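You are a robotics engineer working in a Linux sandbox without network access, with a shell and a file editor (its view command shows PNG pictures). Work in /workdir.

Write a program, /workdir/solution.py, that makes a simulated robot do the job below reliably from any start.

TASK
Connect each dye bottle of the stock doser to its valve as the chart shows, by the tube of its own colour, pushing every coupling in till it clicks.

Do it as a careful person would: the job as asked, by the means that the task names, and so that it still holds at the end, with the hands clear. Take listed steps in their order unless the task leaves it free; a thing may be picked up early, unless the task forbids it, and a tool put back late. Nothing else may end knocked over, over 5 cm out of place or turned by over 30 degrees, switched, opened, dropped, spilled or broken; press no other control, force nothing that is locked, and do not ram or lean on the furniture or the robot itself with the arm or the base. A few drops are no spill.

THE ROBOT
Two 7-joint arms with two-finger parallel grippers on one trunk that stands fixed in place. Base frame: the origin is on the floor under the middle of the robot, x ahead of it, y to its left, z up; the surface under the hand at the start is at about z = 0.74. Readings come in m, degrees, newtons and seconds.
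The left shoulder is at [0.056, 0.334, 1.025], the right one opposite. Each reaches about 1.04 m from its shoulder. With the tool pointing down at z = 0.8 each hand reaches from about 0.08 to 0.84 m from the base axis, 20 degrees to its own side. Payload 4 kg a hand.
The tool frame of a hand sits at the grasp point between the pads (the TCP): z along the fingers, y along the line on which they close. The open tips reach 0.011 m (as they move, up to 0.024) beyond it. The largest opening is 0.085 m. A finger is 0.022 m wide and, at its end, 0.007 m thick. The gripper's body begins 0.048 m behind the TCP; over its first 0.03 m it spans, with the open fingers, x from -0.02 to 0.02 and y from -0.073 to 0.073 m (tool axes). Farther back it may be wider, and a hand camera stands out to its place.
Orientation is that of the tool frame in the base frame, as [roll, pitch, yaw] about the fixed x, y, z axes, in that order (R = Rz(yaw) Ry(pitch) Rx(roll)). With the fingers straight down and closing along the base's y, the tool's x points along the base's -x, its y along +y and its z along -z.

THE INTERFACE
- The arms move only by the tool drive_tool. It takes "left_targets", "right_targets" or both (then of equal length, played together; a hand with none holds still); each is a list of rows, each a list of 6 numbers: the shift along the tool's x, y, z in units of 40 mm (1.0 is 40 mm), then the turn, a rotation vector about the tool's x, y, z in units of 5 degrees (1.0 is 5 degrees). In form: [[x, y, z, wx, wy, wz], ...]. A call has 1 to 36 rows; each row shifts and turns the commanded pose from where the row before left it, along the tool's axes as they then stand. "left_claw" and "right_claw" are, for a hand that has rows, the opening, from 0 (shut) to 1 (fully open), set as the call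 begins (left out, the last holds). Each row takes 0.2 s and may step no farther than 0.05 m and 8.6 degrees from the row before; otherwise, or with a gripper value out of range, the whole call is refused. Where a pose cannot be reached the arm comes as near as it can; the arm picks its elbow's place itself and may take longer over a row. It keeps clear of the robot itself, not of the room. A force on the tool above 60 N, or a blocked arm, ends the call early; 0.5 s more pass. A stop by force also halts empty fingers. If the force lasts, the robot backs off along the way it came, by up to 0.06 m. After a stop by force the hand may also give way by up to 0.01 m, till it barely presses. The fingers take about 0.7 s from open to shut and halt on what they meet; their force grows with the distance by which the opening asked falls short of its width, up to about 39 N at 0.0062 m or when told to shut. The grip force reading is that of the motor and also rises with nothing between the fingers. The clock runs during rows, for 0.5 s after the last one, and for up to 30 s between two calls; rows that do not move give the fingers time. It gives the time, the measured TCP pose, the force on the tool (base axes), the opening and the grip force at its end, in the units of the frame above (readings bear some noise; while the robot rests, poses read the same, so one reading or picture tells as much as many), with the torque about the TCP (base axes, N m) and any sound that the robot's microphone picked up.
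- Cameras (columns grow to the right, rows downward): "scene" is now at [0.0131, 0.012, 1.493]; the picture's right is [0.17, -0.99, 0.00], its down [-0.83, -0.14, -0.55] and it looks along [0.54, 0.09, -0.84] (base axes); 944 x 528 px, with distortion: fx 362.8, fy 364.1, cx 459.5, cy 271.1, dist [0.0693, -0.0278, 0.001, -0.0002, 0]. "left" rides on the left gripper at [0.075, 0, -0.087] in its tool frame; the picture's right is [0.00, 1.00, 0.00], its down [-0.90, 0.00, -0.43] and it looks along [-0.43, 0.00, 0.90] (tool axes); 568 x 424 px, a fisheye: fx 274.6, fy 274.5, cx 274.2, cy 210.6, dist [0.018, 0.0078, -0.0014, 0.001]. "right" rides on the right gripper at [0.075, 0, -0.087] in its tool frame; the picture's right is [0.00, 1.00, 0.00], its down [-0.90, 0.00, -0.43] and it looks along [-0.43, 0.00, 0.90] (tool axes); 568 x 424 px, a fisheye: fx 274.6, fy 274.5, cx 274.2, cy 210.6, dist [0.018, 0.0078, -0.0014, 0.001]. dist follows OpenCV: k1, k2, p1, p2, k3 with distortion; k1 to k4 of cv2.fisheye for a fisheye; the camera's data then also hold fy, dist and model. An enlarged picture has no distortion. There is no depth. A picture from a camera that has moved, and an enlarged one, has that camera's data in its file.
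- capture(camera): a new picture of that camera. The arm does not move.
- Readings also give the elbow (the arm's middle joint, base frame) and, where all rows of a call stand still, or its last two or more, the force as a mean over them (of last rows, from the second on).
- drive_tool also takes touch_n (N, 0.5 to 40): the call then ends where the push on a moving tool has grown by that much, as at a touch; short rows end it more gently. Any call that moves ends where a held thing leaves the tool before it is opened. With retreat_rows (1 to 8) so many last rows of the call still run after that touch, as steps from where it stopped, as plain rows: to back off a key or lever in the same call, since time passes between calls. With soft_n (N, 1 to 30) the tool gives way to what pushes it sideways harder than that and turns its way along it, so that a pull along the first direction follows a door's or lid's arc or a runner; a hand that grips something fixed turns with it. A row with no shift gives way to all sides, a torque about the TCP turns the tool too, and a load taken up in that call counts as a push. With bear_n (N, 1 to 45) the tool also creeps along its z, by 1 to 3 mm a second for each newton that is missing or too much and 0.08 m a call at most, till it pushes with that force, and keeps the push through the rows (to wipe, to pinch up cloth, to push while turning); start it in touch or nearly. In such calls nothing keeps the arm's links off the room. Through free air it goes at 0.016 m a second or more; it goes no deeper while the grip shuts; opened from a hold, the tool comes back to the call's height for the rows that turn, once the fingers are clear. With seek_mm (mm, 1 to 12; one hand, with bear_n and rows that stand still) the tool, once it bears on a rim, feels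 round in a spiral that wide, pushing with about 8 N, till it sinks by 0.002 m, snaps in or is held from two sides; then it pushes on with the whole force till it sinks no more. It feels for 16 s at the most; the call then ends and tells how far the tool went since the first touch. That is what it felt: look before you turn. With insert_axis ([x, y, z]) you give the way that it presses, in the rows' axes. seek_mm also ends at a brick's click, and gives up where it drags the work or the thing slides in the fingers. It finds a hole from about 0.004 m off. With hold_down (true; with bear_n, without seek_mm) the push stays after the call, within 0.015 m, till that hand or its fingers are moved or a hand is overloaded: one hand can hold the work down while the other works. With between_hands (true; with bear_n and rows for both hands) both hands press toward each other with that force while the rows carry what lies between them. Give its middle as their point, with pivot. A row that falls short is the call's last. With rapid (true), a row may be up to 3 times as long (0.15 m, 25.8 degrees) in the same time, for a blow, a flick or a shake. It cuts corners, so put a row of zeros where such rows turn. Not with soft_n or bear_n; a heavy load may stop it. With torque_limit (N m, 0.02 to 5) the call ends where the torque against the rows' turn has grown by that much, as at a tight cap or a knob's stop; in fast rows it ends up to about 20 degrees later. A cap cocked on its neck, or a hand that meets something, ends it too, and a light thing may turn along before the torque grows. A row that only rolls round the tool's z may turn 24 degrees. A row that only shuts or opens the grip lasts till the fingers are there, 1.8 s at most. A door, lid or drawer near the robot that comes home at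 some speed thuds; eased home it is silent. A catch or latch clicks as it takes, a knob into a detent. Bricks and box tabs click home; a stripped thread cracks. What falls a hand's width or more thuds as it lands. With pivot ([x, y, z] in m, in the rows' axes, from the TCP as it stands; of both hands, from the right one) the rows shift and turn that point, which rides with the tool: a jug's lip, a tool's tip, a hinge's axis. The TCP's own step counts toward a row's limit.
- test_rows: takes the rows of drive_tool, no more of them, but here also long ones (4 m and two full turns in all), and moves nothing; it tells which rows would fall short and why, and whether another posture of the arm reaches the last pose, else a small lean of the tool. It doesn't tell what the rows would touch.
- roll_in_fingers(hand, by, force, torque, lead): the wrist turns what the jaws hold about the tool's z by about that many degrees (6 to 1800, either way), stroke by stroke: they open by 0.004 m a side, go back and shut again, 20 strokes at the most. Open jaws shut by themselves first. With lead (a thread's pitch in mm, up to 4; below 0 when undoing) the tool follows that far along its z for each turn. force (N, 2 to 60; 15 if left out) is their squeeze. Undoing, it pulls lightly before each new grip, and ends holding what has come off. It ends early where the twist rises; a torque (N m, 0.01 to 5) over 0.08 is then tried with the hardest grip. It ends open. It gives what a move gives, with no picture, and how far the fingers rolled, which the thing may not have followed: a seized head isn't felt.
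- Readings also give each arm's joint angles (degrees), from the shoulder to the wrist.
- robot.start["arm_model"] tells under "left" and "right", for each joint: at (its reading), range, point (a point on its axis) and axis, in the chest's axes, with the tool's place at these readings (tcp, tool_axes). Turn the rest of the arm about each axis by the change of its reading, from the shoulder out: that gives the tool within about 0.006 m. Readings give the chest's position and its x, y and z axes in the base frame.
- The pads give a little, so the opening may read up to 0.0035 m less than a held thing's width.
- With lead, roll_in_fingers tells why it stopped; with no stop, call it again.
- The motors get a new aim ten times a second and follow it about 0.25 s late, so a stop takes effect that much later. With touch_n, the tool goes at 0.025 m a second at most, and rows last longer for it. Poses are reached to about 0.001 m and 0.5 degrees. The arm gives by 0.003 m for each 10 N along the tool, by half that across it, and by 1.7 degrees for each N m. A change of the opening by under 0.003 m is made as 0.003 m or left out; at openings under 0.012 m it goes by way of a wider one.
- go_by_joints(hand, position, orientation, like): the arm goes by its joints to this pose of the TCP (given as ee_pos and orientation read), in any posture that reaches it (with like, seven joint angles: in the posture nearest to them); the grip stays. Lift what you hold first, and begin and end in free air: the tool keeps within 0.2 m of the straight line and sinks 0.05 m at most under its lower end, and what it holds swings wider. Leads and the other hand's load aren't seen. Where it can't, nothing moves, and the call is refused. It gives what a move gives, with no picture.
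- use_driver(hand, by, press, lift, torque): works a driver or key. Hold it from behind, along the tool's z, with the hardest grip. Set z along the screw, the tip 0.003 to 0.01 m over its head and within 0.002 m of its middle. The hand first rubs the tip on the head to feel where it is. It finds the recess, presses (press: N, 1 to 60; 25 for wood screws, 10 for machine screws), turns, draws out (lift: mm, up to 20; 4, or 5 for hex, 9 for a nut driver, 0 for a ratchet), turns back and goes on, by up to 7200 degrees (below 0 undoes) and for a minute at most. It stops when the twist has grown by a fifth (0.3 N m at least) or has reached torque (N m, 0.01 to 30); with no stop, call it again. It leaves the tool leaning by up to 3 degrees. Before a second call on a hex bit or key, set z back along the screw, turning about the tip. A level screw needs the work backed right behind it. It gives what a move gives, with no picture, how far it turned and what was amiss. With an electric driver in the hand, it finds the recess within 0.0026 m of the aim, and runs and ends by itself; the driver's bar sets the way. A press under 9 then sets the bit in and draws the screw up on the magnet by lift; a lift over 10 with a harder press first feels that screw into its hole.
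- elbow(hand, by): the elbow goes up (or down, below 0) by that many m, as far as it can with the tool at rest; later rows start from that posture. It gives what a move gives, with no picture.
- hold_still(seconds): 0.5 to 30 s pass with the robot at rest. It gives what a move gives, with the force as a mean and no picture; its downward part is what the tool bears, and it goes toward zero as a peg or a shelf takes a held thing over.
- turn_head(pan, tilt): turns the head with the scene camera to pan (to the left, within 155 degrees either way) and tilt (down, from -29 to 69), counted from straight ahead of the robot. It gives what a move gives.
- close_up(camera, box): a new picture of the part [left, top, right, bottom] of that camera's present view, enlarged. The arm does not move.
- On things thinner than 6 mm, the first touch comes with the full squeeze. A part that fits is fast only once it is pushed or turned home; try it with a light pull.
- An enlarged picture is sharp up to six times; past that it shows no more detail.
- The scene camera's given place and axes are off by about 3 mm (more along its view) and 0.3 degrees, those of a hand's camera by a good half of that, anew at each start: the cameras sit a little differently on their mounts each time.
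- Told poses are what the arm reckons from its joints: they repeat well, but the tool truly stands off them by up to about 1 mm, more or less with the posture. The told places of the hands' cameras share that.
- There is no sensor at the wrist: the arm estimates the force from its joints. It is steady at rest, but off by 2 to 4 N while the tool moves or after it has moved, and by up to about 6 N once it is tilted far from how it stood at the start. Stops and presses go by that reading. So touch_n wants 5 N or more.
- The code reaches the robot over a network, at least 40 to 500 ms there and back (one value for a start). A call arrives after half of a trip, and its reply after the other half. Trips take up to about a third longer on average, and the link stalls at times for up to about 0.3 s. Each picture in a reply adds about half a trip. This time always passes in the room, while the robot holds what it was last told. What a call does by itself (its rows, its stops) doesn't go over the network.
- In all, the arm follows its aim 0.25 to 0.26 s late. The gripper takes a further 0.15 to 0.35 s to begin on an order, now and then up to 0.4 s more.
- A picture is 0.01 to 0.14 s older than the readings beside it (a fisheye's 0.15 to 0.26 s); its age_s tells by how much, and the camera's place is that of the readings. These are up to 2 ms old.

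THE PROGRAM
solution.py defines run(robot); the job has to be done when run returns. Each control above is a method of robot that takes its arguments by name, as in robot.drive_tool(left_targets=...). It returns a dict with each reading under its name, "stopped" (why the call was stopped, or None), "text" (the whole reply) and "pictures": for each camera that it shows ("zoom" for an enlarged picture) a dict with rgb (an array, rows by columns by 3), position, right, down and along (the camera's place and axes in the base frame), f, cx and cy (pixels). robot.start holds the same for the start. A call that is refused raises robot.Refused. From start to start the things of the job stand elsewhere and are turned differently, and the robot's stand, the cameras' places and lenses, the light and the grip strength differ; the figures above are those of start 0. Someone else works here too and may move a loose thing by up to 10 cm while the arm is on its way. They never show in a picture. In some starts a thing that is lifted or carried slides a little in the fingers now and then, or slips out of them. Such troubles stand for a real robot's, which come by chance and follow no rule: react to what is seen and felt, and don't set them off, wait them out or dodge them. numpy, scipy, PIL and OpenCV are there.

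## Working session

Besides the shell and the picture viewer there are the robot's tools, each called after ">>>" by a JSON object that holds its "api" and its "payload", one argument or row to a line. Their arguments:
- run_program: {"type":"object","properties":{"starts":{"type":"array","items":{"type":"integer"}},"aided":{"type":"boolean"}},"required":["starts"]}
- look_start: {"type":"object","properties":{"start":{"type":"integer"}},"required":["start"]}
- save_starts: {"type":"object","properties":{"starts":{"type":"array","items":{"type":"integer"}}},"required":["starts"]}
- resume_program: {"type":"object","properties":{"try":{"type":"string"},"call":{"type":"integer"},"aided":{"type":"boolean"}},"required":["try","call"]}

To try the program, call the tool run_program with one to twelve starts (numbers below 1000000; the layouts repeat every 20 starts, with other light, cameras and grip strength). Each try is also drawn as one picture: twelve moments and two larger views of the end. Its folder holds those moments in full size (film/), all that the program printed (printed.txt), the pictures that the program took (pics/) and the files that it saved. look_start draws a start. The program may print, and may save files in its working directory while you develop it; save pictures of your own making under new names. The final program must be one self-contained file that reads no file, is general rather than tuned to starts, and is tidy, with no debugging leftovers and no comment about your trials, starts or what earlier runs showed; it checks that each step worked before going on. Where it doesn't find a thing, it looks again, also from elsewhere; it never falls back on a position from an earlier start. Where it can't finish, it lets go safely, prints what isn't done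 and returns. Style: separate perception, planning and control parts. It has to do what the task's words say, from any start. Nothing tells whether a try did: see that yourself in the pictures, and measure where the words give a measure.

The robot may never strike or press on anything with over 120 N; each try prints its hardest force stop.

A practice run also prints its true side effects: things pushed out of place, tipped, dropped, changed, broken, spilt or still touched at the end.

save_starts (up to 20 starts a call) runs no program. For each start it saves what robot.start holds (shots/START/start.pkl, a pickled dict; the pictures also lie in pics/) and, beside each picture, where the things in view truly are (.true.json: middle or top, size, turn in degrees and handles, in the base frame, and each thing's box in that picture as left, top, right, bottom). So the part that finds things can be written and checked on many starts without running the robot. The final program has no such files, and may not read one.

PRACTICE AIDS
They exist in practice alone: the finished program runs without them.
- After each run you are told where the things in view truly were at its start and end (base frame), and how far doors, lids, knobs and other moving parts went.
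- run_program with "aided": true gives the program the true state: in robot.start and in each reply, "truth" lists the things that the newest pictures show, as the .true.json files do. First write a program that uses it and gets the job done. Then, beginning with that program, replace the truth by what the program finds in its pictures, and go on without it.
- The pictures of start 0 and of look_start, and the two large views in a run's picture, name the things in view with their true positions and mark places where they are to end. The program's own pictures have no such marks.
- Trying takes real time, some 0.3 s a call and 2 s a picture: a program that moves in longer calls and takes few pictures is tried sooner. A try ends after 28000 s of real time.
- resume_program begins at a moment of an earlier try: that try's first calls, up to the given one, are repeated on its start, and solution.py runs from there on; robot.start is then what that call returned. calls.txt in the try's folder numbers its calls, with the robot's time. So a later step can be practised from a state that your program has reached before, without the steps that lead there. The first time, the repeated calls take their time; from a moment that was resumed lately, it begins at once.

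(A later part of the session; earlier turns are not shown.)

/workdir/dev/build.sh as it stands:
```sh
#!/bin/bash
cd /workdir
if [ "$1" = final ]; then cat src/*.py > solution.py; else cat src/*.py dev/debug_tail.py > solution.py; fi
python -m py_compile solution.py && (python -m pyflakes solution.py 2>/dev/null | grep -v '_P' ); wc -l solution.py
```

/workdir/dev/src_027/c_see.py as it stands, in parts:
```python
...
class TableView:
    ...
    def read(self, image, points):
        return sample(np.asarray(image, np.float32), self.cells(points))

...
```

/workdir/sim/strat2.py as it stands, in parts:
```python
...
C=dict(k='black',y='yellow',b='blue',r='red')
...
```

```bash
cd /workdir; cat src/b_see.py
```

```text
# ----------------------------------------------------------------------------------------------
# Perception
# ----------------------------------------------------------------------------------------------

def sample(image, pixels):
    """Bilinear values of an image at an array of (column, row) pixels."""
    flat = np.asarray(pixels, np.float32).reshape(-1, 2)
    count, width = len(flat), 1024
    padded = np.zeros((-(-count // width) * width, 2), np.float32)
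    padded[:count] = flat
    values = cv2.remap(image, padded.reshape(-1, width, 2), None, cv2.INTER_LINEAR,
                       borderMode=cv2.BORDER_REPLICATE)
    return values.reshape((-1,) + image.shape[2:])[:count].reshape(
        np.shape(pixels)[:-1] + image.shape[2:])


class Picture:
    """A picture with its camera's model; `shift` corrects the camera's told place."""

    def __init__(self, data, shift=0.0):
        self.rgb = np.asarray(data["rgb"], np.float32)
        self.size = np.array(self.rgb.shape[1::-1])
        self.position = np.array(data["position"], float) + shift
        self.axes = np.stack([data["right"], data["down"], data["along"]], 1).astype(float)
        self.focal = np.array([data["f"], data.get("fy", data["f"])], float)
        self.centre = np.array([data["cx"], data["cy"]], float)
        self.model = data.get("model")
        self.dist = data.get("dist")

    def project(self, points):
        local = (np.asarray(points) - self.position) @ self.axes
        if self.model == "fisheye":
            radius = np.maximum(np.linalg.norm(local[..., :2], axis=-1, keepdims=True), 1e-9)
            angle = np.arctan2(radius, local[..., 2:])
            bent = angle * (1 + sum(k * angle ** (2 * i + 2) for i, k in enumerate(self.dist)))
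            return local[..., :2] / radius * bent * self.focal + self.centre
        flat = local[..., :2] / np.maximum(local[..., 2:], 1e-6)
        if self.dist is not None:
            k1, k2, p1, p2, k3 = self.dist
            x, y = flat[..., 0], flat[..., 1]
            true_r2 = x * x + y * y
            r2 = np.minimum(true_r2, 2.5)
            gain = 1 + k1 * r2 + k2 * r2 ** 2 + k3 * r2 ** 3
            flat = np.stack([x * gain + 2 * p1 * x * y + p2 * (true_r2 + 2 * x * x),
                             y * gain + 2 * p2 * x * y + p1 * (true_r2 + 2 * y * y)], -1)
        return flat * self.focal + self.centre

    def contains(self, pixels, margin=1):
        return np.all((pixels >= margin) & (pixels <= self.size - 1 - margin), -1)

    def colours(self, points):
        return sample(self.rgb, self.project(points))

    def box(self, points):
        """The part of this picture that shows the points, as close_up takes it."""
        pixels = self.project(points).reshape(-1, 2)
        low = np.clip(pixels.min(0), 0, self.size - 40)
        high = np.clip(pixels.max(0), low + 40, self.size)
        return [int(value) for value in (*low, *high)]


def deepened(rgb):
    """A picture in which yellow that glare has washed out is deep again."""
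    green, blueness = rgb[..., 1], rgb[..., 2] / (rgb[..., 1] + 1)
    usual = np.median(blueness[green >= np.median(green)])
    glare = ramp(green, 215, 235) * ramp(blueness / usual, 0.92, 0.85)
    return rgb * (1 - np.multiply.outer(glare, np.float32([0.0, 0.0, 0.65])))


def dye_maps(ratio):
    """How far each pixel has each dye's colour (0 to 1), from its colour over the local white."""
    red, green, blue = np.moveaxis(ratio, -1, 0)
    top = np.maximum(ratio.max(-1), 0.25)
    chroma = (ratio.max(-1) - ratio.min(-1)) / top
    return {"red": ramp((red - np.maximum(green, blue)) / top, 0.22, 0.50),
            "yellow": ramp((np.minimum(red, green) - blue) / top, 0.15, 0.40),
            "blue": ramp((blue - np.maximum(red, green)) / top, 0.15, 0.40),
            "black": ramp(ratio.max(-1), 0.66, 0.42) * ramp(chroma, 0.45, 0.30)}


def dye_of(colour, white):
    """The dye that a patch shows against a white nearby, or None."""
    shares = dye_maps(np.reshape(colour / np.maximum(white, 1), (1, 3)))
    name = max(shares, key=lambda key: shares[key][0])
    return name if shares[name][0] > 0.15 else None


def local_white(rgb, reach):
    """The background's colour, with everything darker and narrower than `reach` pixels gone."""
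    shrink = max(1, reach // 14)
    small = cv2.resize(rgb, None, fx=1 / shrink, fy=1 / shrink, interpolation=cv2.INTER_AREA) + 1
    kernel = cv2.getStructuringElement(cv2.MORPH_ELLIPSE, (reach // shrink | 1,) * 2)
    lowest = small.min(-1, keepdims=True)
    level = cv2.blur(cv2.morphologyEx(lowest, cv2.MORPH_CLOSE, kernel), (3, 3))[..., None]
    plain = np.minimum(lowest / level, 1) ** 12 + 1e-9
    hue = cv2.GaussianBlur(np.concatenate([small / lowest * plain, plain], -1), (0, 0),
                           reach / shrink / 5)
    return np.maximum(cv2.resize(level * hue[..., :3] / hue[..., 3:], rgb.shape[1::-1]), 20)


@dataclass(frozen=True)
class Doser:
    """The middle of the foot of the doser's face, and the heading that leads into its sockets."""
    x: float
    y: float
    heading: float

    @property
    def axes(self):
        return np.stack([unit(self.heading + 90), -unit(self.heading), UP])

    def world(self, local):
        return np.asarray(local) @ self.axes + (self.x, self.y, TABLE_Z)

    def local(self, world):
        return (np.asarray(world) - (self.x, self.y, TABLE_Z)) @ self.axes.T

    def socket(self, slot, out=0.0):
        return self.world((slot, out, SOCKET_HEIGHT))

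    def corners(self, box):
        return self.world(grid(*zip(*box)))


def plug_box(slot):
    """The room that a plugged coupling takes, in the doser's frame."""
    return ((slot - BODY_RADIUS, 0.0, SOCKET_HEIGHT - BODY_RADIUS),
            (slot + BODY_RADIUS, BODY_FRONT - FERRULE_END, SOCKET_HEIGHT + BODY_RADIUS))


def face_ring(slot, radius, count=8):
    turn = np.linspace(0, 2 * np.pi, count, endpoint=False)
    return np.stack([slot + radius * np.cos(turn), 0 * turn,
                     SOCKET_HEIGHT + radius * np.sin(turn)], 1)


def guess_dosers(picture):
    """Likely doser poses, best first, from its row of rings and its blue valve block."""
    ratio = picture.rgb / local_white(picture.rgb, int(picture.focal[0] * 0.05))
    ink = np.clip(1 - ratio.min(-1), 0, 0.7)
    red, _, blue = np.moveaxis(picture.rgb, -1, 0)
    block = np.clip((blue - red) / (blue + 20) / 0.5, 0, 1)
    rings = np.concatenate([face_ring(slot, 0.0115) for slot in BOTTLE_SLOTS])
    bare = grid(np.array(BOTTLE_SLOTS) - 0.026, [0.0], SOCKET_HEIGHT + np.array([-0.01, 0, 0.01]))
    bare = np.concatenate([bare, grid(BOTTLE_SLOTS, [-0.012], [0.066])])
    top = grid(np.array(VALVE_SLOTS[:3]) - 0.024, [-0.015, -0.035, -0.06], [0.09])
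    plate = grid(np.array(VALVE_SLOTS[:3]) - 0.024, [0.0], [0.02, 0.045, 0.07])

    def score(poses):
        origin = np.c_[poses[:, :2], np.full(len(poses), TABLE_Z)][:, None]
        left, out = unit(poses[:, 2] + 90)[:, None], -unit(poses[:, 2])[:, None]

        def values(image, local):
            points = origin + local[:, :1] * left + local[:, 1:2] * out + local[:, 2:] * UP
            return sample(image, picture.project(points))

        each = values(ink, rings).reshape(len(poses), len(BOTTLE_SLOTS), -1).mean(2)
        return (0.5 * (each.mean(1) + each.min(1)) - values(ink, bare).mean(1)
                + 0.3 * (values(block, top).mean(1) - values(block, plate).mean(1)))

    across = span(-0.7, 0.7, 0.004)
    places = grid(span(0.25, 1.0, 0.004), across, [TABLE_Z + SOCKET_HEIGHT])
    redness = sample(ratio[..., 0] - ratio[..., 1], picture.project(places))
    redness = cv2.GaussianBlur(redness.reshape(-1, len(across)), (0, 0), 2.5)
    peaks = np.flatnonzero((redness == ndimage.maximum_filter(redness, 7)) & (redness > 0.04))
    found = []
    for peak in peaks[np.argsort(-redness.ravel()[peaks])][:25]:
        trials = grid(BOTTLE_SLOTS, span(-60, 60, 1.5))
        poses = np.c_[places[peak, :2] - trials[:, :1] * unit(trials[:, 1] + 90)[:, :2],
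                      trials[:, 1]]
        pose, value = climb(score, poses[np.argmax(score(poses))], (0.003, 0.003, 1.0), 3)
        found.append((value, Doser(*pose)))
    return [doser for value, doser in sorted(found, key=lambda item: -item[0]) if value > 0.25]


def find_hole(picture, doser, slot, reach):
    """The pixel of a socket's open hole within `reach` of where it should be, or None."""
    step, half = 0.0004, 0.0064
    if not picture.contains(picture.project(doser.socket(slot)), 6):
        return None
    offsets = span(-reach - half, reach + half, step)
    local = grid(slot + offsets, [0.0], SOCKET_HEIGHT + offsets)
    patch = picture.colours(doser.world(local)).mean(-1).reshape(len(offsets), -1)
    ring = span(-half, half, step)
    radius = np.hypot(*np.meshgrid(ring, ring))
    model = np.clip((radius - 0.003) / 0.0018, 0, 1).astype(np.float32)
    match = cv2.matchTemplate(patch, model, cv2.TM_CCOEFF_NORMED,
                              mask=(radius <= half).astype(np.float32))
    match = np.nan_to_num(match, nan=0.0, posinf=0.0, neginf=0.0)
    row, column = np.unravel_index(np.argmax(match), match.shape)
    window = patch[row:row + len(ring), column:column + len(ring)]
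    rim = np.median(window[(radius > 0.005) & (radius <= half)])
    if match[row, column] < 0.78 or window[radius < 0.002].mean() > 0.75 * rim:
        return None
    middle = len(ring) // 2
    return picture.project(doser.world((slot + offsets[row + middle], 0.0,
                                        SOCKET_HEIGHT + offsets[column + middle])))


def fit_doser(pictures, guess, slots, reach):
    """The doser's pose from the open holes that the pictures show, and how many agree with it."""
    seen = [(picture, slot, find_hole(picture, guess, slot, reach))
            for picture in pictures for slot in slots]
    seen = [item for item in seen if item[2] is not None]
    if not seen:
        return guess, 0

    def misses(pose):
        doser = Doser(*pose)
        return np.array([(picture.project(doser.socket(slot)) - pixel) / picture.focal
                         * np.linalg.norm(doser.socket(slot) - picture.position)
                         for picture, slot, pixel in seen])

    def residuals(pose):
        return np.r_[misses(pose).ravel() / 0.0007, (pose[2] - guess.heading) / 3.0]

    pose = least_squares(residuals, (guess.x, guess.y, guess.heading), loss="soft_l1",
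                         x_scale=(0.001, 0.001, 0.3)).x
    return Doser(*pose), int((np.linalg.norm(misses(pose), axis=1) < 0.002).sum())


def read_letter(mask):
    """A, B, C or D from the holes in an upright letter's mask, or None."""
    labels, count = ndimage.label(mask, np.ones((3, 3)))
    if not count:
        return None
    sizes = np.bincount(labels.ravel())[1:]
    letter = labels == 1 + np.argmax(sizes)
    letter = letter[ndimage.find_objects(letter.astype(int))[0]]
    holes, _ = ndimage.label(ndimage.binary_fill_holes(letter) & ~letter)
    holes = [box for index, box in enumerate(ndimage.find_objects(holes), 1)
             if (holes == index).sum() > 0.004 * letter.size]
    height, width = letter.shape
    if len(holes) == 2:
        return "B"
    if len(holes) == 1:
        foot = letter[int(0.88 * height):, int(0.42 * width):int(0.58 * width)]
        return "D" if foot.mean() > 0.5 else "A"
    mouth = letter[int(0.45 * height):int(0.55 * height), width // 2:]
    return "C" if not holes and mouth.size and mouth.mean() < 0.3 else None


def read_sockets(picture, doser):
    """The slots of the bottles by their ring's colour and of the valves by their letter."""
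    slots = {}
    for slot in BOTTLE_SLOTS:
        ring = picture.colours(doser.world(face_ring(slot, 0.0115, 16)))
        face = picture.colours(doser.world(face_ring(slot, 0.019, 16)))
        slots[dye_of(np.median(ring, 0), np.median(face, 0))] = slot
    across, down = span(0.016, -0.016, -0.0004), span(0.083, 0.046, -0.0004)
    for slot in VALVE_SLOTS:
        local = grid(down, [0.0], slot + across)[:, ::-1]
        patch = picture.colours(doser.world(local)).mean(-1).reshape(len(down), -1)
        slots[read_letter(patch < np.percentile(patch, [3, 70]).mean())] = slot
    slots.pop(None, None)
    return slots


def read_chart(picture, doser):
    """The valve's letter for each dye, from the blue tiles and the coloured links above them."""
    across, down = span(0.36, -0.36, -0.0008), span(0.36, 0.02, -0.0008)
    points = doser.world(grid(down, [-0.24], across)[:, ::-1])
    sheet = picture.colours(points).reshape(len(down), -1, 3)
    white = local_white(sheet, 90)
    ratio = sheet / white
    labels, _ = ndimage.label(ndimage.binary_opening(ratio[..., 2] - ratio[..., 0] > 0.18,
                                                     np.ones((3, 3))))
    plan = {}
    for index, (rows, columns) in enumerate(ndimage.find_objects(labels), 1):
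        tile = split_tile(labels[rows, columns] == index)
        if tile is None:
            continue
        corners = tile + (columns.start, rows.start)
        square = np.float32([(0, 0), (80, 0), (80, 80), (0, 80)]) + (0, 110)
        upright = cv2.getPerspectiveTransform(np.float32(corners), np.float32(square))
        flat = cv2.warpPerspective(sheet, upright, (80, 190))
        face = flat[116:184, 6:74, 0]
        letter = read_letter(face > np.percentile(face, [20, 95]).mean())
        paper = np.median(flat[40:100, np.r_[2:14, 66:78]].reshape(-1, 3), 0)
        link = flat[50:100, 28:52]
        link = link[np.arange(len(link)), link.min(-1).argmin(1)]
        dye = dye_of(np.median(link, 0), paper)
        if letter and dye:
            plan.setdefault(dye, set()).add(letter)
    return {dye: letters.pop() for dye, letters in plan.items() if len(letters) == 1}


def split_tile(mask):
    """The corners (clockwise from top left) of the lettered tile at the foot of a blob, or None."""
    if min(mask.shape) < 30:
        return None
    filled = ndimage.binary_fill_holes(mask)
    solid = cv2.morphologyEx(np.pad(filled, 14).astype(np.uint8), cv2.MORPH_OPEN,
                             np.ones((27, 27), np.uint8))[14:-14, 14:-14]
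    labels, count = ndimage.label(solid)
    if not count:
        return None
    lowest = labels == 1 + np.argmax([box[0].stop for box in ndimage.find_objects(labels)])
    if not 0.1 < (lowest & ~mask).sum() / lowest.sum() < 0.6:
        return None
    points = np.argwhere(lowest)[:, ::-1].astype(float)
    corners = np.array([points[np.argmax(points @ way)]
                        for way in ((-1, -1), (1, -1), (1, 1), (-1, 1))])
    sides = np.linalg.norm(corners - np.roll(corners, 1, 0), axis=1)
    return corners if sides.max() < min(1.7 * sides.min(), 130) else None
```

```bash
cd /workdir; cat src/c_see.py
```

```text
@dataclass(frozen=True, eq=False)
class Piece:
    """A straight piece of tube or coupling: its middle, and its heading and dip toward the pin."""
    colour: str
    centre: np.ndarray
    heading: float
    dip: float = 0.0

    def at(self, along, aside=0.0):
        return (self.centre + np.multiply.outer(along, direction(self.heading, self.dip))
                + np.multiply.outer(aside, unit(self.heading + 90)))

    def part(self, along):
        return Piece(self.colour, self.at(along), self.heading, self.dip)

    def local(self, points):
        """How far points lie along its axis and beside it, as seen from above."""
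        offset = np.asarray(points)[..., :2] - self.centre[:2]
        return offset @ unit(self.heading)[:2], offset @ unit(self.heading + 90)[:2]


@dataclass(frozen=True, eq=False)
class Coupling(Piece):
    """A coupling, placed by the middle of its body; `score` tells how well it fits the pictures."""
    score: float = 0.0

    @property
    def height(self):
        """How high its lowest point lies above the table."""
        edges = self.at(np.array([BODY_REAR, BODY_FRONT - 0.003, PIN_TIP]))[:, 2]
        return (edges - (BODY_RADIUS, BODY_RADIUS, PIN_RADIUS)).min() - TABLE_Z

    def covers(self, points, margin):
        """Which points lie, seen from above, on its body or within a margin of it."""
        along, aside = self.local(points)
        return ((along > BODY_REAR - margin) & (along < BODY_FRONT + margin)
                & (np.abs(aside) < BODY_RADIUS + margin))

    def body_beads(self):
        """Its body's skin as the middles of beads that are as thick as a tube."""
        turns = np.radians(np.arange(0.0, 360.0, 30.0))[:, None]
        ring = np.cos(turns) * unit(self.heading + 90) + np.sin(turns) * direction(
            self.heading, self.dip - 90)
        axis = self.at(span(BODY_REAR + TUBE_RADIUS, BODY_FRONT - TUBE_RADIUS, 0.0025))
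        return (axis[:, None] + (BODY_RADIUS - TUBE_RADIUS) * ring).reshape(-1, 3)

    def beads(self):
        return np.r_[self.body_beads(), self.at(span(FERRULE_END, PIN_TIP - TUBE_RADIUS, 0.001))]


SURE_FIT = 0.8
FAIR_FIT = 0.63


class TableView:
    """A picture redrawn as seen from straight above, in the plane of the lying couplings' axes.

    `blockers` are sets of points whose hulls hide the table from the camera.
    """
    LEVEL = TABLE_Z + BODY_RADIUS
    BODY = grid(span(-0.011, 0.014, 0.005), span(-0.0075, 0.0075, 0.00375))
    FLANKS = grid(span(-0.009, 0.009, 0.006), [-0.011, -0.0097, 0.0097, 0.011])
    ENDS = np.r_[grid([0.0195, 0.021], [-0.006, 0.0, 0.006]),
                 grid([-0.0165, -0.018], [-0.007, 0.007]), [(-0.0185, 0.0)] * 2]
    PIN = grid(span(0.023, 0.043, 0.004), [0.0])
    PIN_SIDES = grid(span(0.023, 0.041, 0.003), [-0.003, -0.001, 0.001, 0.003])
    TUBE = grid(span(-0.037, -0.025, 0.004), [-0.001, 0.001])

    def __init__(self, picture, middle, half, step, blockers):
        self.camera = picture.position
        self.step, self.origin = step, np.asarray(middle[:2]) - half
        xs, ys = (np.arange(0, 2 * extent, step) for extent in np.broadcast_to(half, 2))
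        self.points = (grid(xs, ys, [self.LEVEL]) + (*self.origin, 0)).reshape(len(xs), len(ys), 3)
        pixels = picture.project(self.points)
        self.rgb = deepened(sample(picture.rgb, pixels))
        white = local_white(self.rgb, int(0.044 / step))
        self.ratio = self.rgb / white
        self.valid = picture.contains(pixels) & ~self._hidden(blockers)
        lit = white.max(-1) > 0.3 * np.median(white.max(-1)[self.valid])
        self.dyes = {colour: share * (self.valid & lit)
                     for colour, share in dye_maps(self.ratio).items()}
        self.tint = np.clip(sum(self.dyes.values()), 0, 1)
        grey = self.blurred(self.ratio.mean(-1), 0.0005)
        self.slopes = np.dstack([cv2.Sobel(grey, cv2.CV_32F, *way) / (8000 * step)
                                 for way in ((0, 1), (1, 0))])

    def _hidden(self, blockers):
        hidden = np.zeros(self.rgb.shape[:2], np.uint8)
        for points in blockers:
            lowered = np.minimum(points, (np.inf, np.inf, self.camera[2] - 0.02))
            outline = self.cells(self.flat(lowered))
            cv2.fillConvexPoly(hidden, cv2.convexHull(np.int32(outline)), 1)
        return cv2.dilate(hidden, np.ones((int(0.008 / self.step) | 1,) * 2, np.uint8)) > 0

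    def blurred(self, image, radius):
        return cv2.GaussianBlur(image, (0, 0), radius / self.step)

    def flat(self, points):
        """Where the camera's rays through these points pass the view's plane."""
        rays = points - self.camera
        return self.camera + rays * (self.LEVEL - self.camera[2]) / rays[..., 2:]

    def cells(self, points):
        return ((np.asarray(points)[..., :2] - self.origin) / self.step)[..., ::-1]

    def warp(self, corner, step):
        """The affine map to the view's cells from those of a level grid with this corner."""
        first, second = self.cells(self.flat(np.array([corner, corner + (step, step, 0)])))
        return np.c_[np.diag(second - first), first]

    def read(self, image, points):
        return sample(np.asarray(image, np.float32), self.cells(points))

    def fit(self, colour, poses):
        """How well poses (x, y, z, heading, dip) fit a coupling of this colour."""
        centre, left, reach = poses[:, :3], unit(poses[:, 3] + 90), 0.01
        middle = self.cells(self.flat(centre))
        frame = np.float32(np.stack([(self.cells(self.flat(centre + reach * way)) - middle) / reach
                                     for way in (direction(poses[:, 3], poses[:, 4]), left)]
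                                    + [middle], 1))

        def values(image, model):
            return sample(image, np.float32(np.c_[model, np.ones(len(model))]) @ frame)

        dye = self.dyes[colour]
        sideways = values(self.slopes, self.PIN_SIDES) @ np.float32(left[:, :2, None])
        streaks = np.abs(np.median(sideways.reshape(len(poses), -1, 4), 1)).mean(1)
        return (values(dye, self.BODY).mean(1) - 0.45 * values(dye, self.FLANKS).mean(1)
                - 0.45 * values(dye, self.ENDS).mean(1) + 0.3 * values(dye, self.TUBE).mean(1)
                - 0.2 * values(self.tint, self.PIN).mean(1) + 0.25 * np.minimum(streaks / 0.08, 1))

    def couplings(self, colour, count, least):
        """Up to `count` couplings of a colour, taken to lie flat on the table, best first."""
        stride = max(1, round(0.002 / self.step))
        filled = self.blurred(self.dyes[colour], 0.004)[::stride, ::stride].ravel()
        order = np.argsort(-filled)[:min(1500, (filled > 0.6).sum())]
        if not len(order) or not count:
            return []
        places = self.points[::stride, ::stride].reshape(-1, 3)[order]
        turns = grid(np.arange(-180.0, 180.0, 10.0), [0.0])
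        poses = np.c_[np.repeat(places, len(turns), 0), np.tile(turns, (len(places), 1))]
        values, found = self.fit(colour, poses), []
        while len(found) < count and values.max() > least - 0.2:
            first = np.argmax(values)
            pose, value = climb(partial(self.fit, colour), poses[first], (0.001, 0.001, 0, 3, 0), 3)
            coupling = Coupling(colour, pose[:3], wrap(pose[3]), 0.0, value)
            values[first] = values[coupling.covers(poses, 0.006)] = 0
            if value > least:
                found.append(coupling)
        return found

    def trace(self, coupling):
        """Points 5 mm apart along the tube that leaves a coupling, as far as it can be followed."""
        dye = self.blurred(self.dyes[coupling.colour], 0.0012)
        others = np.float32(self.tint - self.dyes[coupling.colour] > 0.5)
        bends, strides = grid(span(-36, 36, 3), span(-24, 24, 12)).T, span(0.004, 0.02, 0.004)
        point = self.flat(coupling.at(FERRULE_END - 0.005))
        heading, path, seen, doubt = coupling.heading + 180, [point], 1, 0.0
        while len(path) * 0.005 < TUBE_LENGTH - 0.01 and doubt < 6:
            ways = heading + bends[0][:, None] + bends[1][:, None] * (strides - 0.004) / 0.016
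            probes = point + np.cumsum(0.004 * unit(ways), 1)
            fit = (self.read(dye, probes) + 0.3 * self.read(others, probes)).mean(1)
            heading += bends[0][np.argmax(fit - 0.003 * np.abs(bends[0])
                                          - 0.002 * np.abs(bends[1]))]
            point = point + 0.005 * unit(heading)
            path.append(point)
            doubt += 1 - 0.5 * self.read(others, point)
            if self.read(dye, point) > 0.3:
                seen, doubt = len(path), 0.0
        return np.array(path[:seen])

    def tubes(self, couplings):
        """The mask of the tubes, without these couplings' bodies and the shadows beside things."""
        tinted = sum(self.dyes[colour] for colour in COLOURS if colour != "black") > 0.5
        smooth = self.blurred(self.ratio, 0.0007)
        dark = (self.dyes["black"] > 0.9) & (smooth[..., 2] > 1.01 * smooth[..., 0])
        dark &= ~ndimage.binary_dilation(tinted, iterations=round(0.002 / self.step))
        mask = ndimage.binary_opening(tinted | dark, np.ones((round(0.002 / self.step),) * 2))
        for coupling in couplings:
            mask &= ~coupling.covers(self.points, 0.004)
        return mask

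    def room(self, taken):
        """How far each cell lies from those that are taken."""
        return np.float32(ndimage.distance_transform_edt(~taken) * self.step)


class CloseView:
    """A patch of the table, seen from several sides, so that heights can be told.

    `sink` is how far below their true height the couplings that lie flat on the table appear.
    """
    HALF, STEP = 0.07, 0.001
    HEIGHTS = TABLE_Z + span(-0.0035, 0.0645, 0.002)

    def __init__(self, views, middle):
        self.views, self.middle = views, middle
        found = [coupling for colour in COLOURS for coupling in self._couplings(colour)]
        sinks = [TableView.LEVEL - each.centre[2] for each in found if abs(each.dip) <= 4]
        self.sink = np.median([sink for sink in sinks if -0.003 < sink < 0.012] or 0.0)
        self.couplings = [self._settled(coupling) for coupling in found]
        self.tubes = self._tubes()

    def _fit(self, colour, poses):
        return np.mean([view.fit(colour, poses) for view in self.views], 0)

    def _raised(self, guess, camera):
        """A coupling moved along a camera's ray to where all the views agree best."""
        fit = partial(self._fit, guess.colour)
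        ray = (camera - guess.centre) / (camera[2] - guess.centre[2])
        trials = grid(span(-0.02, 0.05, 0.002), guess.heading + span(-9, 9, 3), span(-30, 30, 10))
        poses = np.c_[guess.centre + trials[:, :1] * ray, trials[:, 1:]]
        pose, value = climb(fit, poses[np.argmax(fit(poses))], (0.0006, 0.0006, 0.0012, 1.5, 4), 3)
        return Coupling(guess.colour, pose[:3], wrap(pose[3]), pose[4], value)

    def _settled(self, coupling):
        """A coupling that nearly lies on the table, set down on it."""
        level = replace(coupling, dip=coupling.dip if abs(coupling.dip) > 4 else 0.0)
        if not -0.007 < level.height + max(self.sink, 0.0) < 0.003:
            return coupling
        start = (*(level.centre - level.height * UP), level.heading, level.dip)
        pose, _ = climb(partial(self._fit, level.colour), start, (0.0005, 0.0005, 0, 1, 0), 2)
        return replace(level, centre=pose[:3], heading=wrap(pose[3]))

    def _couplings(self, colour):
        found = []
        for view in self.views:
            for guess in view.couplings(colour, 2, FAIR_FIT):
                if any(other.covers(guess.centre + other.centre - view.flat(other.centre), -0.003)
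                       and abs(wrap(other.heading - guess.heading)) < 15 for other in found):
                    continue
                found.append(self._raised(guess, view.camera))
        best = []
        for find in sorted(found, key=lambda item: -item.score):
            if find.score > 0.75 and not any(other.covers(find.centre, 0.005) for other in best):
                best.append(find)
        return best[:2]

    def _ridges(self, view):
        """For each colour: a view's tube middles, where it may miss tubes, and miss low ones."""
        blind = np.zeros((len(COLOURS), *view.valid.shape), np.uint8)
        for coupling in self.couplings:
            outline = cv2.convexHull(np.int32(view.cells(view.flat(coupling.body_beads()))))
            for colour in (coupling.colour, "black"):
                cv2.polylines(blind[COLOURS.index(colour)], [outline], True, 1,
                              round(0.007 / view.step))
            cv2.fillConvexPoly(blind[COLOURS.index(coupling.colour)], outline, 1)
        blind = np.dstack(blind | ~view.valid)
        ridges = view.blurred(np.dstack([view.dyes[colour] for colour in COLOURS]) * (1 - blind),
                              0.002)
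        crossed = ramp(ridges.sum(-1, keepdims=True) - ridges, 0.1, 0.4)
        return [ridges] + [np.maximum(ridges, 0.4 * np.maximum(crossed, unseen))
                           for unseen in (blind, blind.max(-1, keepdims=True))]

    def _tubes(self):
        """For each colour, points on its tubes' middle lines that the views agree on."""
        count = round(2 * self.HALF / self.STEP)
        corners = np.c_[np.tile(self.middle[:2] - self.HALF, (len(self.HEIGHTS), 1)), self.HEIGHTS]
        warps = {view: [view.warp(corner, self.STEP) for corner in corners] for view in self.views}

        def spread(view, image):
            return np.array([cv2.warpAffine(image, warp, (count, count),
                                            flags=cv2.INTER_LINEAR | cv2.WARP_INVERSE_MAP)
                             for warp in warps[view]])

        def best_on_ray(view):
            return spread(view, np.max([cv2.warpAffine(layer, warp, view.valid.shape[::-1])
                                        for layer, warp in zip(agreed, warps[view])], 0))

        shown, possible, if_low = np.swapaxes([[spread(view, image) for image in self._ridges(view)]
                                               for view in self.views], 0, 1)
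        low = self.HEIGHTS < TABLE_Z + 2 * BODY_RADIUS
        possible[:, low] = if_low[:, low]
        agreed = possible.mean(0) * ((shown > 0.42).sum(0) >= 2) * (possible.min(0) > 0.3)
        peaks = ((agreed > 0) & (agreed > 0.97 * ndimage.maximum_filter(agreed, (11, 3, 3, 1)))
                 & (np.sum([agreed > 0.95 * best_on_ray(view) for view in self.views], 0) >= 2))
        layer, row, column, colour = np.nonzero(peaks)
        points = corners[layer] + self.STEP * np.c_[row, column, 0 * row]
        points[points[:, 2] < TABLE_Z + 0.0035, 2] = TABLE_Z + TUBE_RADIUS
        return {name: points[(colour == index) & (layer > 0)] for index, name in enumerate(COLOURS)}

    def coupling_like(self, seen):
        """The coupling that was seen from afar, or None."""
        same = [found for found in self.couplings if found.colour == seen.colour
                and level_distance(found.centre, seen.centre) < 0.03
                and abs(wrap(found.heading - seen.heading)) < 35]
        return min(same, key=lambda found: level_distance(found.centre, seen.centre), default=None)

    def pieces_like(self, seen, reach):
        """Straight pieces of tube within reach of a piece that run the same way."""
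        cloud, pieces = self.tubes[seen.colour], []
        for point in cloud[level_distance(cloud, seen.centre) < reach]:
            around = cloud[np.linalg.norm(cloud - point, axis=1) < 0.012]
            centre = around.mean(0)
            if len(around) < 12 or any(np.linalg.norm(centre - piece.centre) < 0.007
                                       for piece in pieces):
                continue
            _, spread, (way, *_) = np.linalg.svd(around - centre, full_matrices=False)
            way *= np.sign(way @ unit(seen.heading))
            if spread[1] < 0.35 * spread[0] and way @ unit(seen.heading) > 0.75:
                pieces.append(Piece(seen.colour, centre, heading_of(way),
                                    -np.degrees(np.arcsin(way[2]))))
        return pieces

    def beads(self, piece, own):
        """All that lies round a piece, but for its own line of tube and its `own` coupling."""
        parts = [*self.tubes.items(),
                 *((other.colour, other.beads()) for other in self.couplings if other is not own)]
        way, beads = direction(piece.heading, piece.dip), []
        for colour, points in parts:
            offset = points - piece.centre
            along = offset @ way
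            apart = np.linalg.norm((offset - np.outer(along, way)) * (1, 1, 0.6), axis=1)
            beads.append(points[(colour != piece.colour) | (apart > 0.004 + 0.1 * np.abs(along))])
        beads = np.concatenate(beads)
        return beads[level_distance(beads, piece.centre) < 0.045]


@dataclass(frozen=True)
class Scene:
    """What lies on the table: loose couplings, plugged ones by slot, and the tubes from each."""
    view: TableView
    loose: list
    plugged: dict
    traces: dict

    def ends(self, colour):
        return [end for end in self.traces if end.colour == colour]

    def partner(self, piece):
        return next((end for end in self.ends(piece.colour) if end is not piece), None)


@dataclass(frozen=True)
class Table:
    """The part of the table that is known to be there: a rectangle along the base's axes."""
    low: np.ndarray
    high: np.ndarray

    def depth(self, points):
        """How far inside it points lie; below 0 outside."""
        level = np.asarray(points)[..., :2]
        return np.minimum(level - self.low, self.high - level).min(-1)


def known_table(scene, doser):
    """The table under the doser and the loose couplings, and some way to the doser's right."""
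    points = np.concatenate([coupling.at(np.array([0.0, 0.015])) for coupling in scene.loose]
                            + [doser.corners(box) for box in DOSER_BOXES[:4]]
                            + [doser.world([(VALVE_SLOTS[-1] - 0.2, 0.1, 0.0)])])[:, :2]
    return Table(points.min(0), points.max(0))


def doser_blockers(doser, plugged):
    return [doser.corners(box) for box in (*DOSER_BOXES, *map(plug_box, plugged))]


def table_view(picture, doser, plugged, hands, table):
    """The table before the doser, as far as the doser and the hands don't hide it."""
    view = TableView(picture, doser.world((-0.04, 0.2, 0)), np.array([0.32, 0.47]), 0.001,
                     hands + doser_blockers(doser, plugged))
    if table:
        near = table.depth(view.points) > -0.09
        view.dyes = {colour: share * near for colour, share in view.dyes.items()}
    return view


def read_scene(views, doser, dyes):
    """The scene with these dyes in the sockets; each colour comes from the view that shows most.

    Once all three cameras have looked, a coupling that is partly covered counts too.
    """
    plugged = {slot: Coupling(dye, doser.socket(slot, BODY_FRONT), doser.heading)
               for slot, dye in dyes.items()}
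    traces, least = {}, SURE_FIT if len(views) < 3 else FAIR_FIT
    for colour in COLOURS:
        finds = {view: view.couplings(colour, 2 - list(dyes.values()).count(colour), least)
                 for view in views}
        best = max(finds, key=lambda view: sum(min(end.score, SURE_FIT) for end in finds[view]))
        traces.update({end: best.trace(end) for end in finds[best]})
    loose = list(traces)
    traces.update({end: views[0].trace(end) for end in plugged.values()})
    return Scene(views[0], loose, plugged, traces)
```

```bash
cd /workdir; pkill -f strat2; python - <<'E'
from collections import Counter
B=Counter();C=Counter();n=0
for l in open('/tmp/s2/log.txt'):
    p=l.split()
    if len(p)<5: continue
    n+=1
    for t in p[3:]:
        k,v=t.split(':'); B[k]+=('B' in v); C[k]+=v.count('c')
print(n,B,C)
E
sed -n 1,200p sim/strat2.py
```

```text
from tubes import *; import time,sys,pickle,copy
from multiprocessing import Pool
C=dict(k='black',y='yellow',b='blue',r='red')
LAY=[s for s in range(20) if s!=16]
V={'V0':'bfB bnV+ rfV rnB','V0s':'bfB bnV rfV rnB','V1':'bfV bnB rfV rnB','V2':'rfV rnB bfB bnV+','V4':'rfV bfB rnB bnV+','V6':'bfB rfV rnB bnV+','V7':'bfB rfV bnV+ rnB','V8':'bfV rfV bnB rnB','V9':'bfV rfV rnB bnB'}
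def do(S,w):
    c=C[w[0]]; E=S.ends(c); e=E[0] if w[1]=='f' else E[-1]; st=S.state(e)
    S.plug(e,(BOT if w[2]=='B' else VAL)[c],turn=360 if '+' in w and 40<S.head(e)<180 else 0); S.draw(w+' '+st); return st
def play(a):
    s,seed=a; lay=layout(s); rng=np.random.default_rng(1000*seed+s)
    lay['U']={c:(p+rng.normal(0,.006,2),h+rng.normal(0,3)) for c,(p,h) in lay['U'].items()}
    S=Sim(lay,seed=seed); out=''; S.draw(f'{s}')
    for w in 'kfV knB yfV ynB'.split():
        if w=='yfV':
            for e in S.ends('blue')+S.ends('red'):
                l,o,_=S.loc(S.pos(e))
                if o<.08 and abs(l)<.27: S.carry(e,S.world(l,.15,0),S.head(e),z=.077)
        out+=do(S,w)
    res={}
    for n,v in V.items():
        T=copy.copy(S); T.m=copy.copy(S.m); T.d=copy.copy(S.d); T.plugged=dict(S.plugged); T.frames=[S.frames[-1]]; T.fmax=0
        T.d=mujoco.MjData(T.m); mujoco.mj_copyData(T.d,T.m,S.d)
        res[n]=(''.join(do(T,w) for w in v.split()),T.fmax,[cv2.imencode('.jpg',f)[1] for f in T.frames])
    pickle.dump((out,res),open(f'/tmp/s2/{s}_{seed}.pkl','wb'))
    print(s,seed,out,' '.join(f'{n}:{r[0]}{"!" if r[1]>8 else ""}' for n,r in res.items()),flush=True)
if __name__=='__main__':
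    Pool(2).map(play,[(s,seed) for seed in range(1,6) for s in LAY],1)Traceback (most recent call last):
  File "<stdin>", line 8, in <module>
ValueError: not enough values to unpack (expected 2, got 1)
```

```bash
cd /workdir; dev/build.sh final; awk 'length>100' solution.py | wc -l; grep -n -i -E 'print|open\(|truth|debug|trial|start [0-9]|todo|pickle' solution.py; python -m pycodestyle --max-line-length=100 solution.py 2>&1 | head
```

```text
1843 solution.py
0
102:        trials = best + offsets * steps
103:        values = score(trials)
104:        best, steps = trials[np.argmax(values)], steps / 2
325:        trials = grid(BOTTLE_SLOTS, span(-60, 60, 1.5))
326:        poses = np.c_[places[peak, :2] - trials[:, :1] * unit(trials[:, 1] + 90)[:, :2],
327:                      trials[:, 1]]
675:        trials = grid(span(-0.02, 0.05, 0.002), guess.heading + span(-9, 9, 3), span(-30, 30, 10))
676:        poses = np.c_[guess.centre + trials[:, :1] * ray, trials[:, 1:]]
1841:        print(f"Stopped: {trouble}.")
1843:    print(f"Not done: {', '.join(missing)}." if missing else "All four tubes are connected.")
python3.13: No module named pycodestyle
```

```bash
cd /workdir; sed -i 's/\btrials\b/options/g' src/a_head.py src/b_see.py src/c_see.py; python - <<'E'
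p='/workdir/src/b_see.py'; s=open(p).read()
s=s.replace("""[:, :2],
                      options[:, 1]]""","""[:, :2],
                      options[:, 1]]""")
open(p,'w').write(s)
E
dev/build.sh final; awk 'length>100{print FILENAME": "FNR}' solution.py; grep -n options src/[abc]_*.py; python - <<'E'
from collections import Counter
B=Counter();C=Counter();n=0
for l in open('/tmp/s2/log.txt'):
    p=l.split()
    if len(p)<5 or ':' not in p[-1] or not p[0].isdigit(): continue
    n+=1
    for t in p[3:]:
        if ':' not in t: continue
        k,v=t.split(':'); B[k]+=('B' in v); C[k]+=v.count('c')
print(n,B,C)
E
```

```text
1843 solution.py
src/a_head.py:102:        options = best + offsets * steps
src/a_head.py:103:        values = score(options)
src/a_head.py:104:        best, steps = options[np.argmax(values)], steps / 2
src/b_see.py:168:        options = grid(BOTTLE_SLOTS, span(-60, 60, 1.5))
src/b_see.py:169:        poses = np.c_[places[peak, :2] - options[:, :1] * unit(options[:, 1] + 90)[:, :2],
src/b_see.py:170:                      options[:, 1]]
src/c_see.py:211:        options = grid(span(-0.02, 0.05, 0.002), guess.heading + span(-9, 9, 3), span(-30, 30, 10))
src/c_see.py:212:        poses = np.c_[guess.centre + options[:, :1] * ray, options[:, 1:]]
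47 Counter({'V9': 10, 'V0': 8, 'V4': 6, 'V6': 5, 'V0s': 4, 'V1': 4, 'V2': 4, 'V7': 4, 'V8': 4}) Counter({'V9': 44, 'V8': 43, 'V1': 41, 'V7': 39, 'V2': 38, 'V0s': 37, 'V4': 37, 'V6': 36, 'V0': 34})
```

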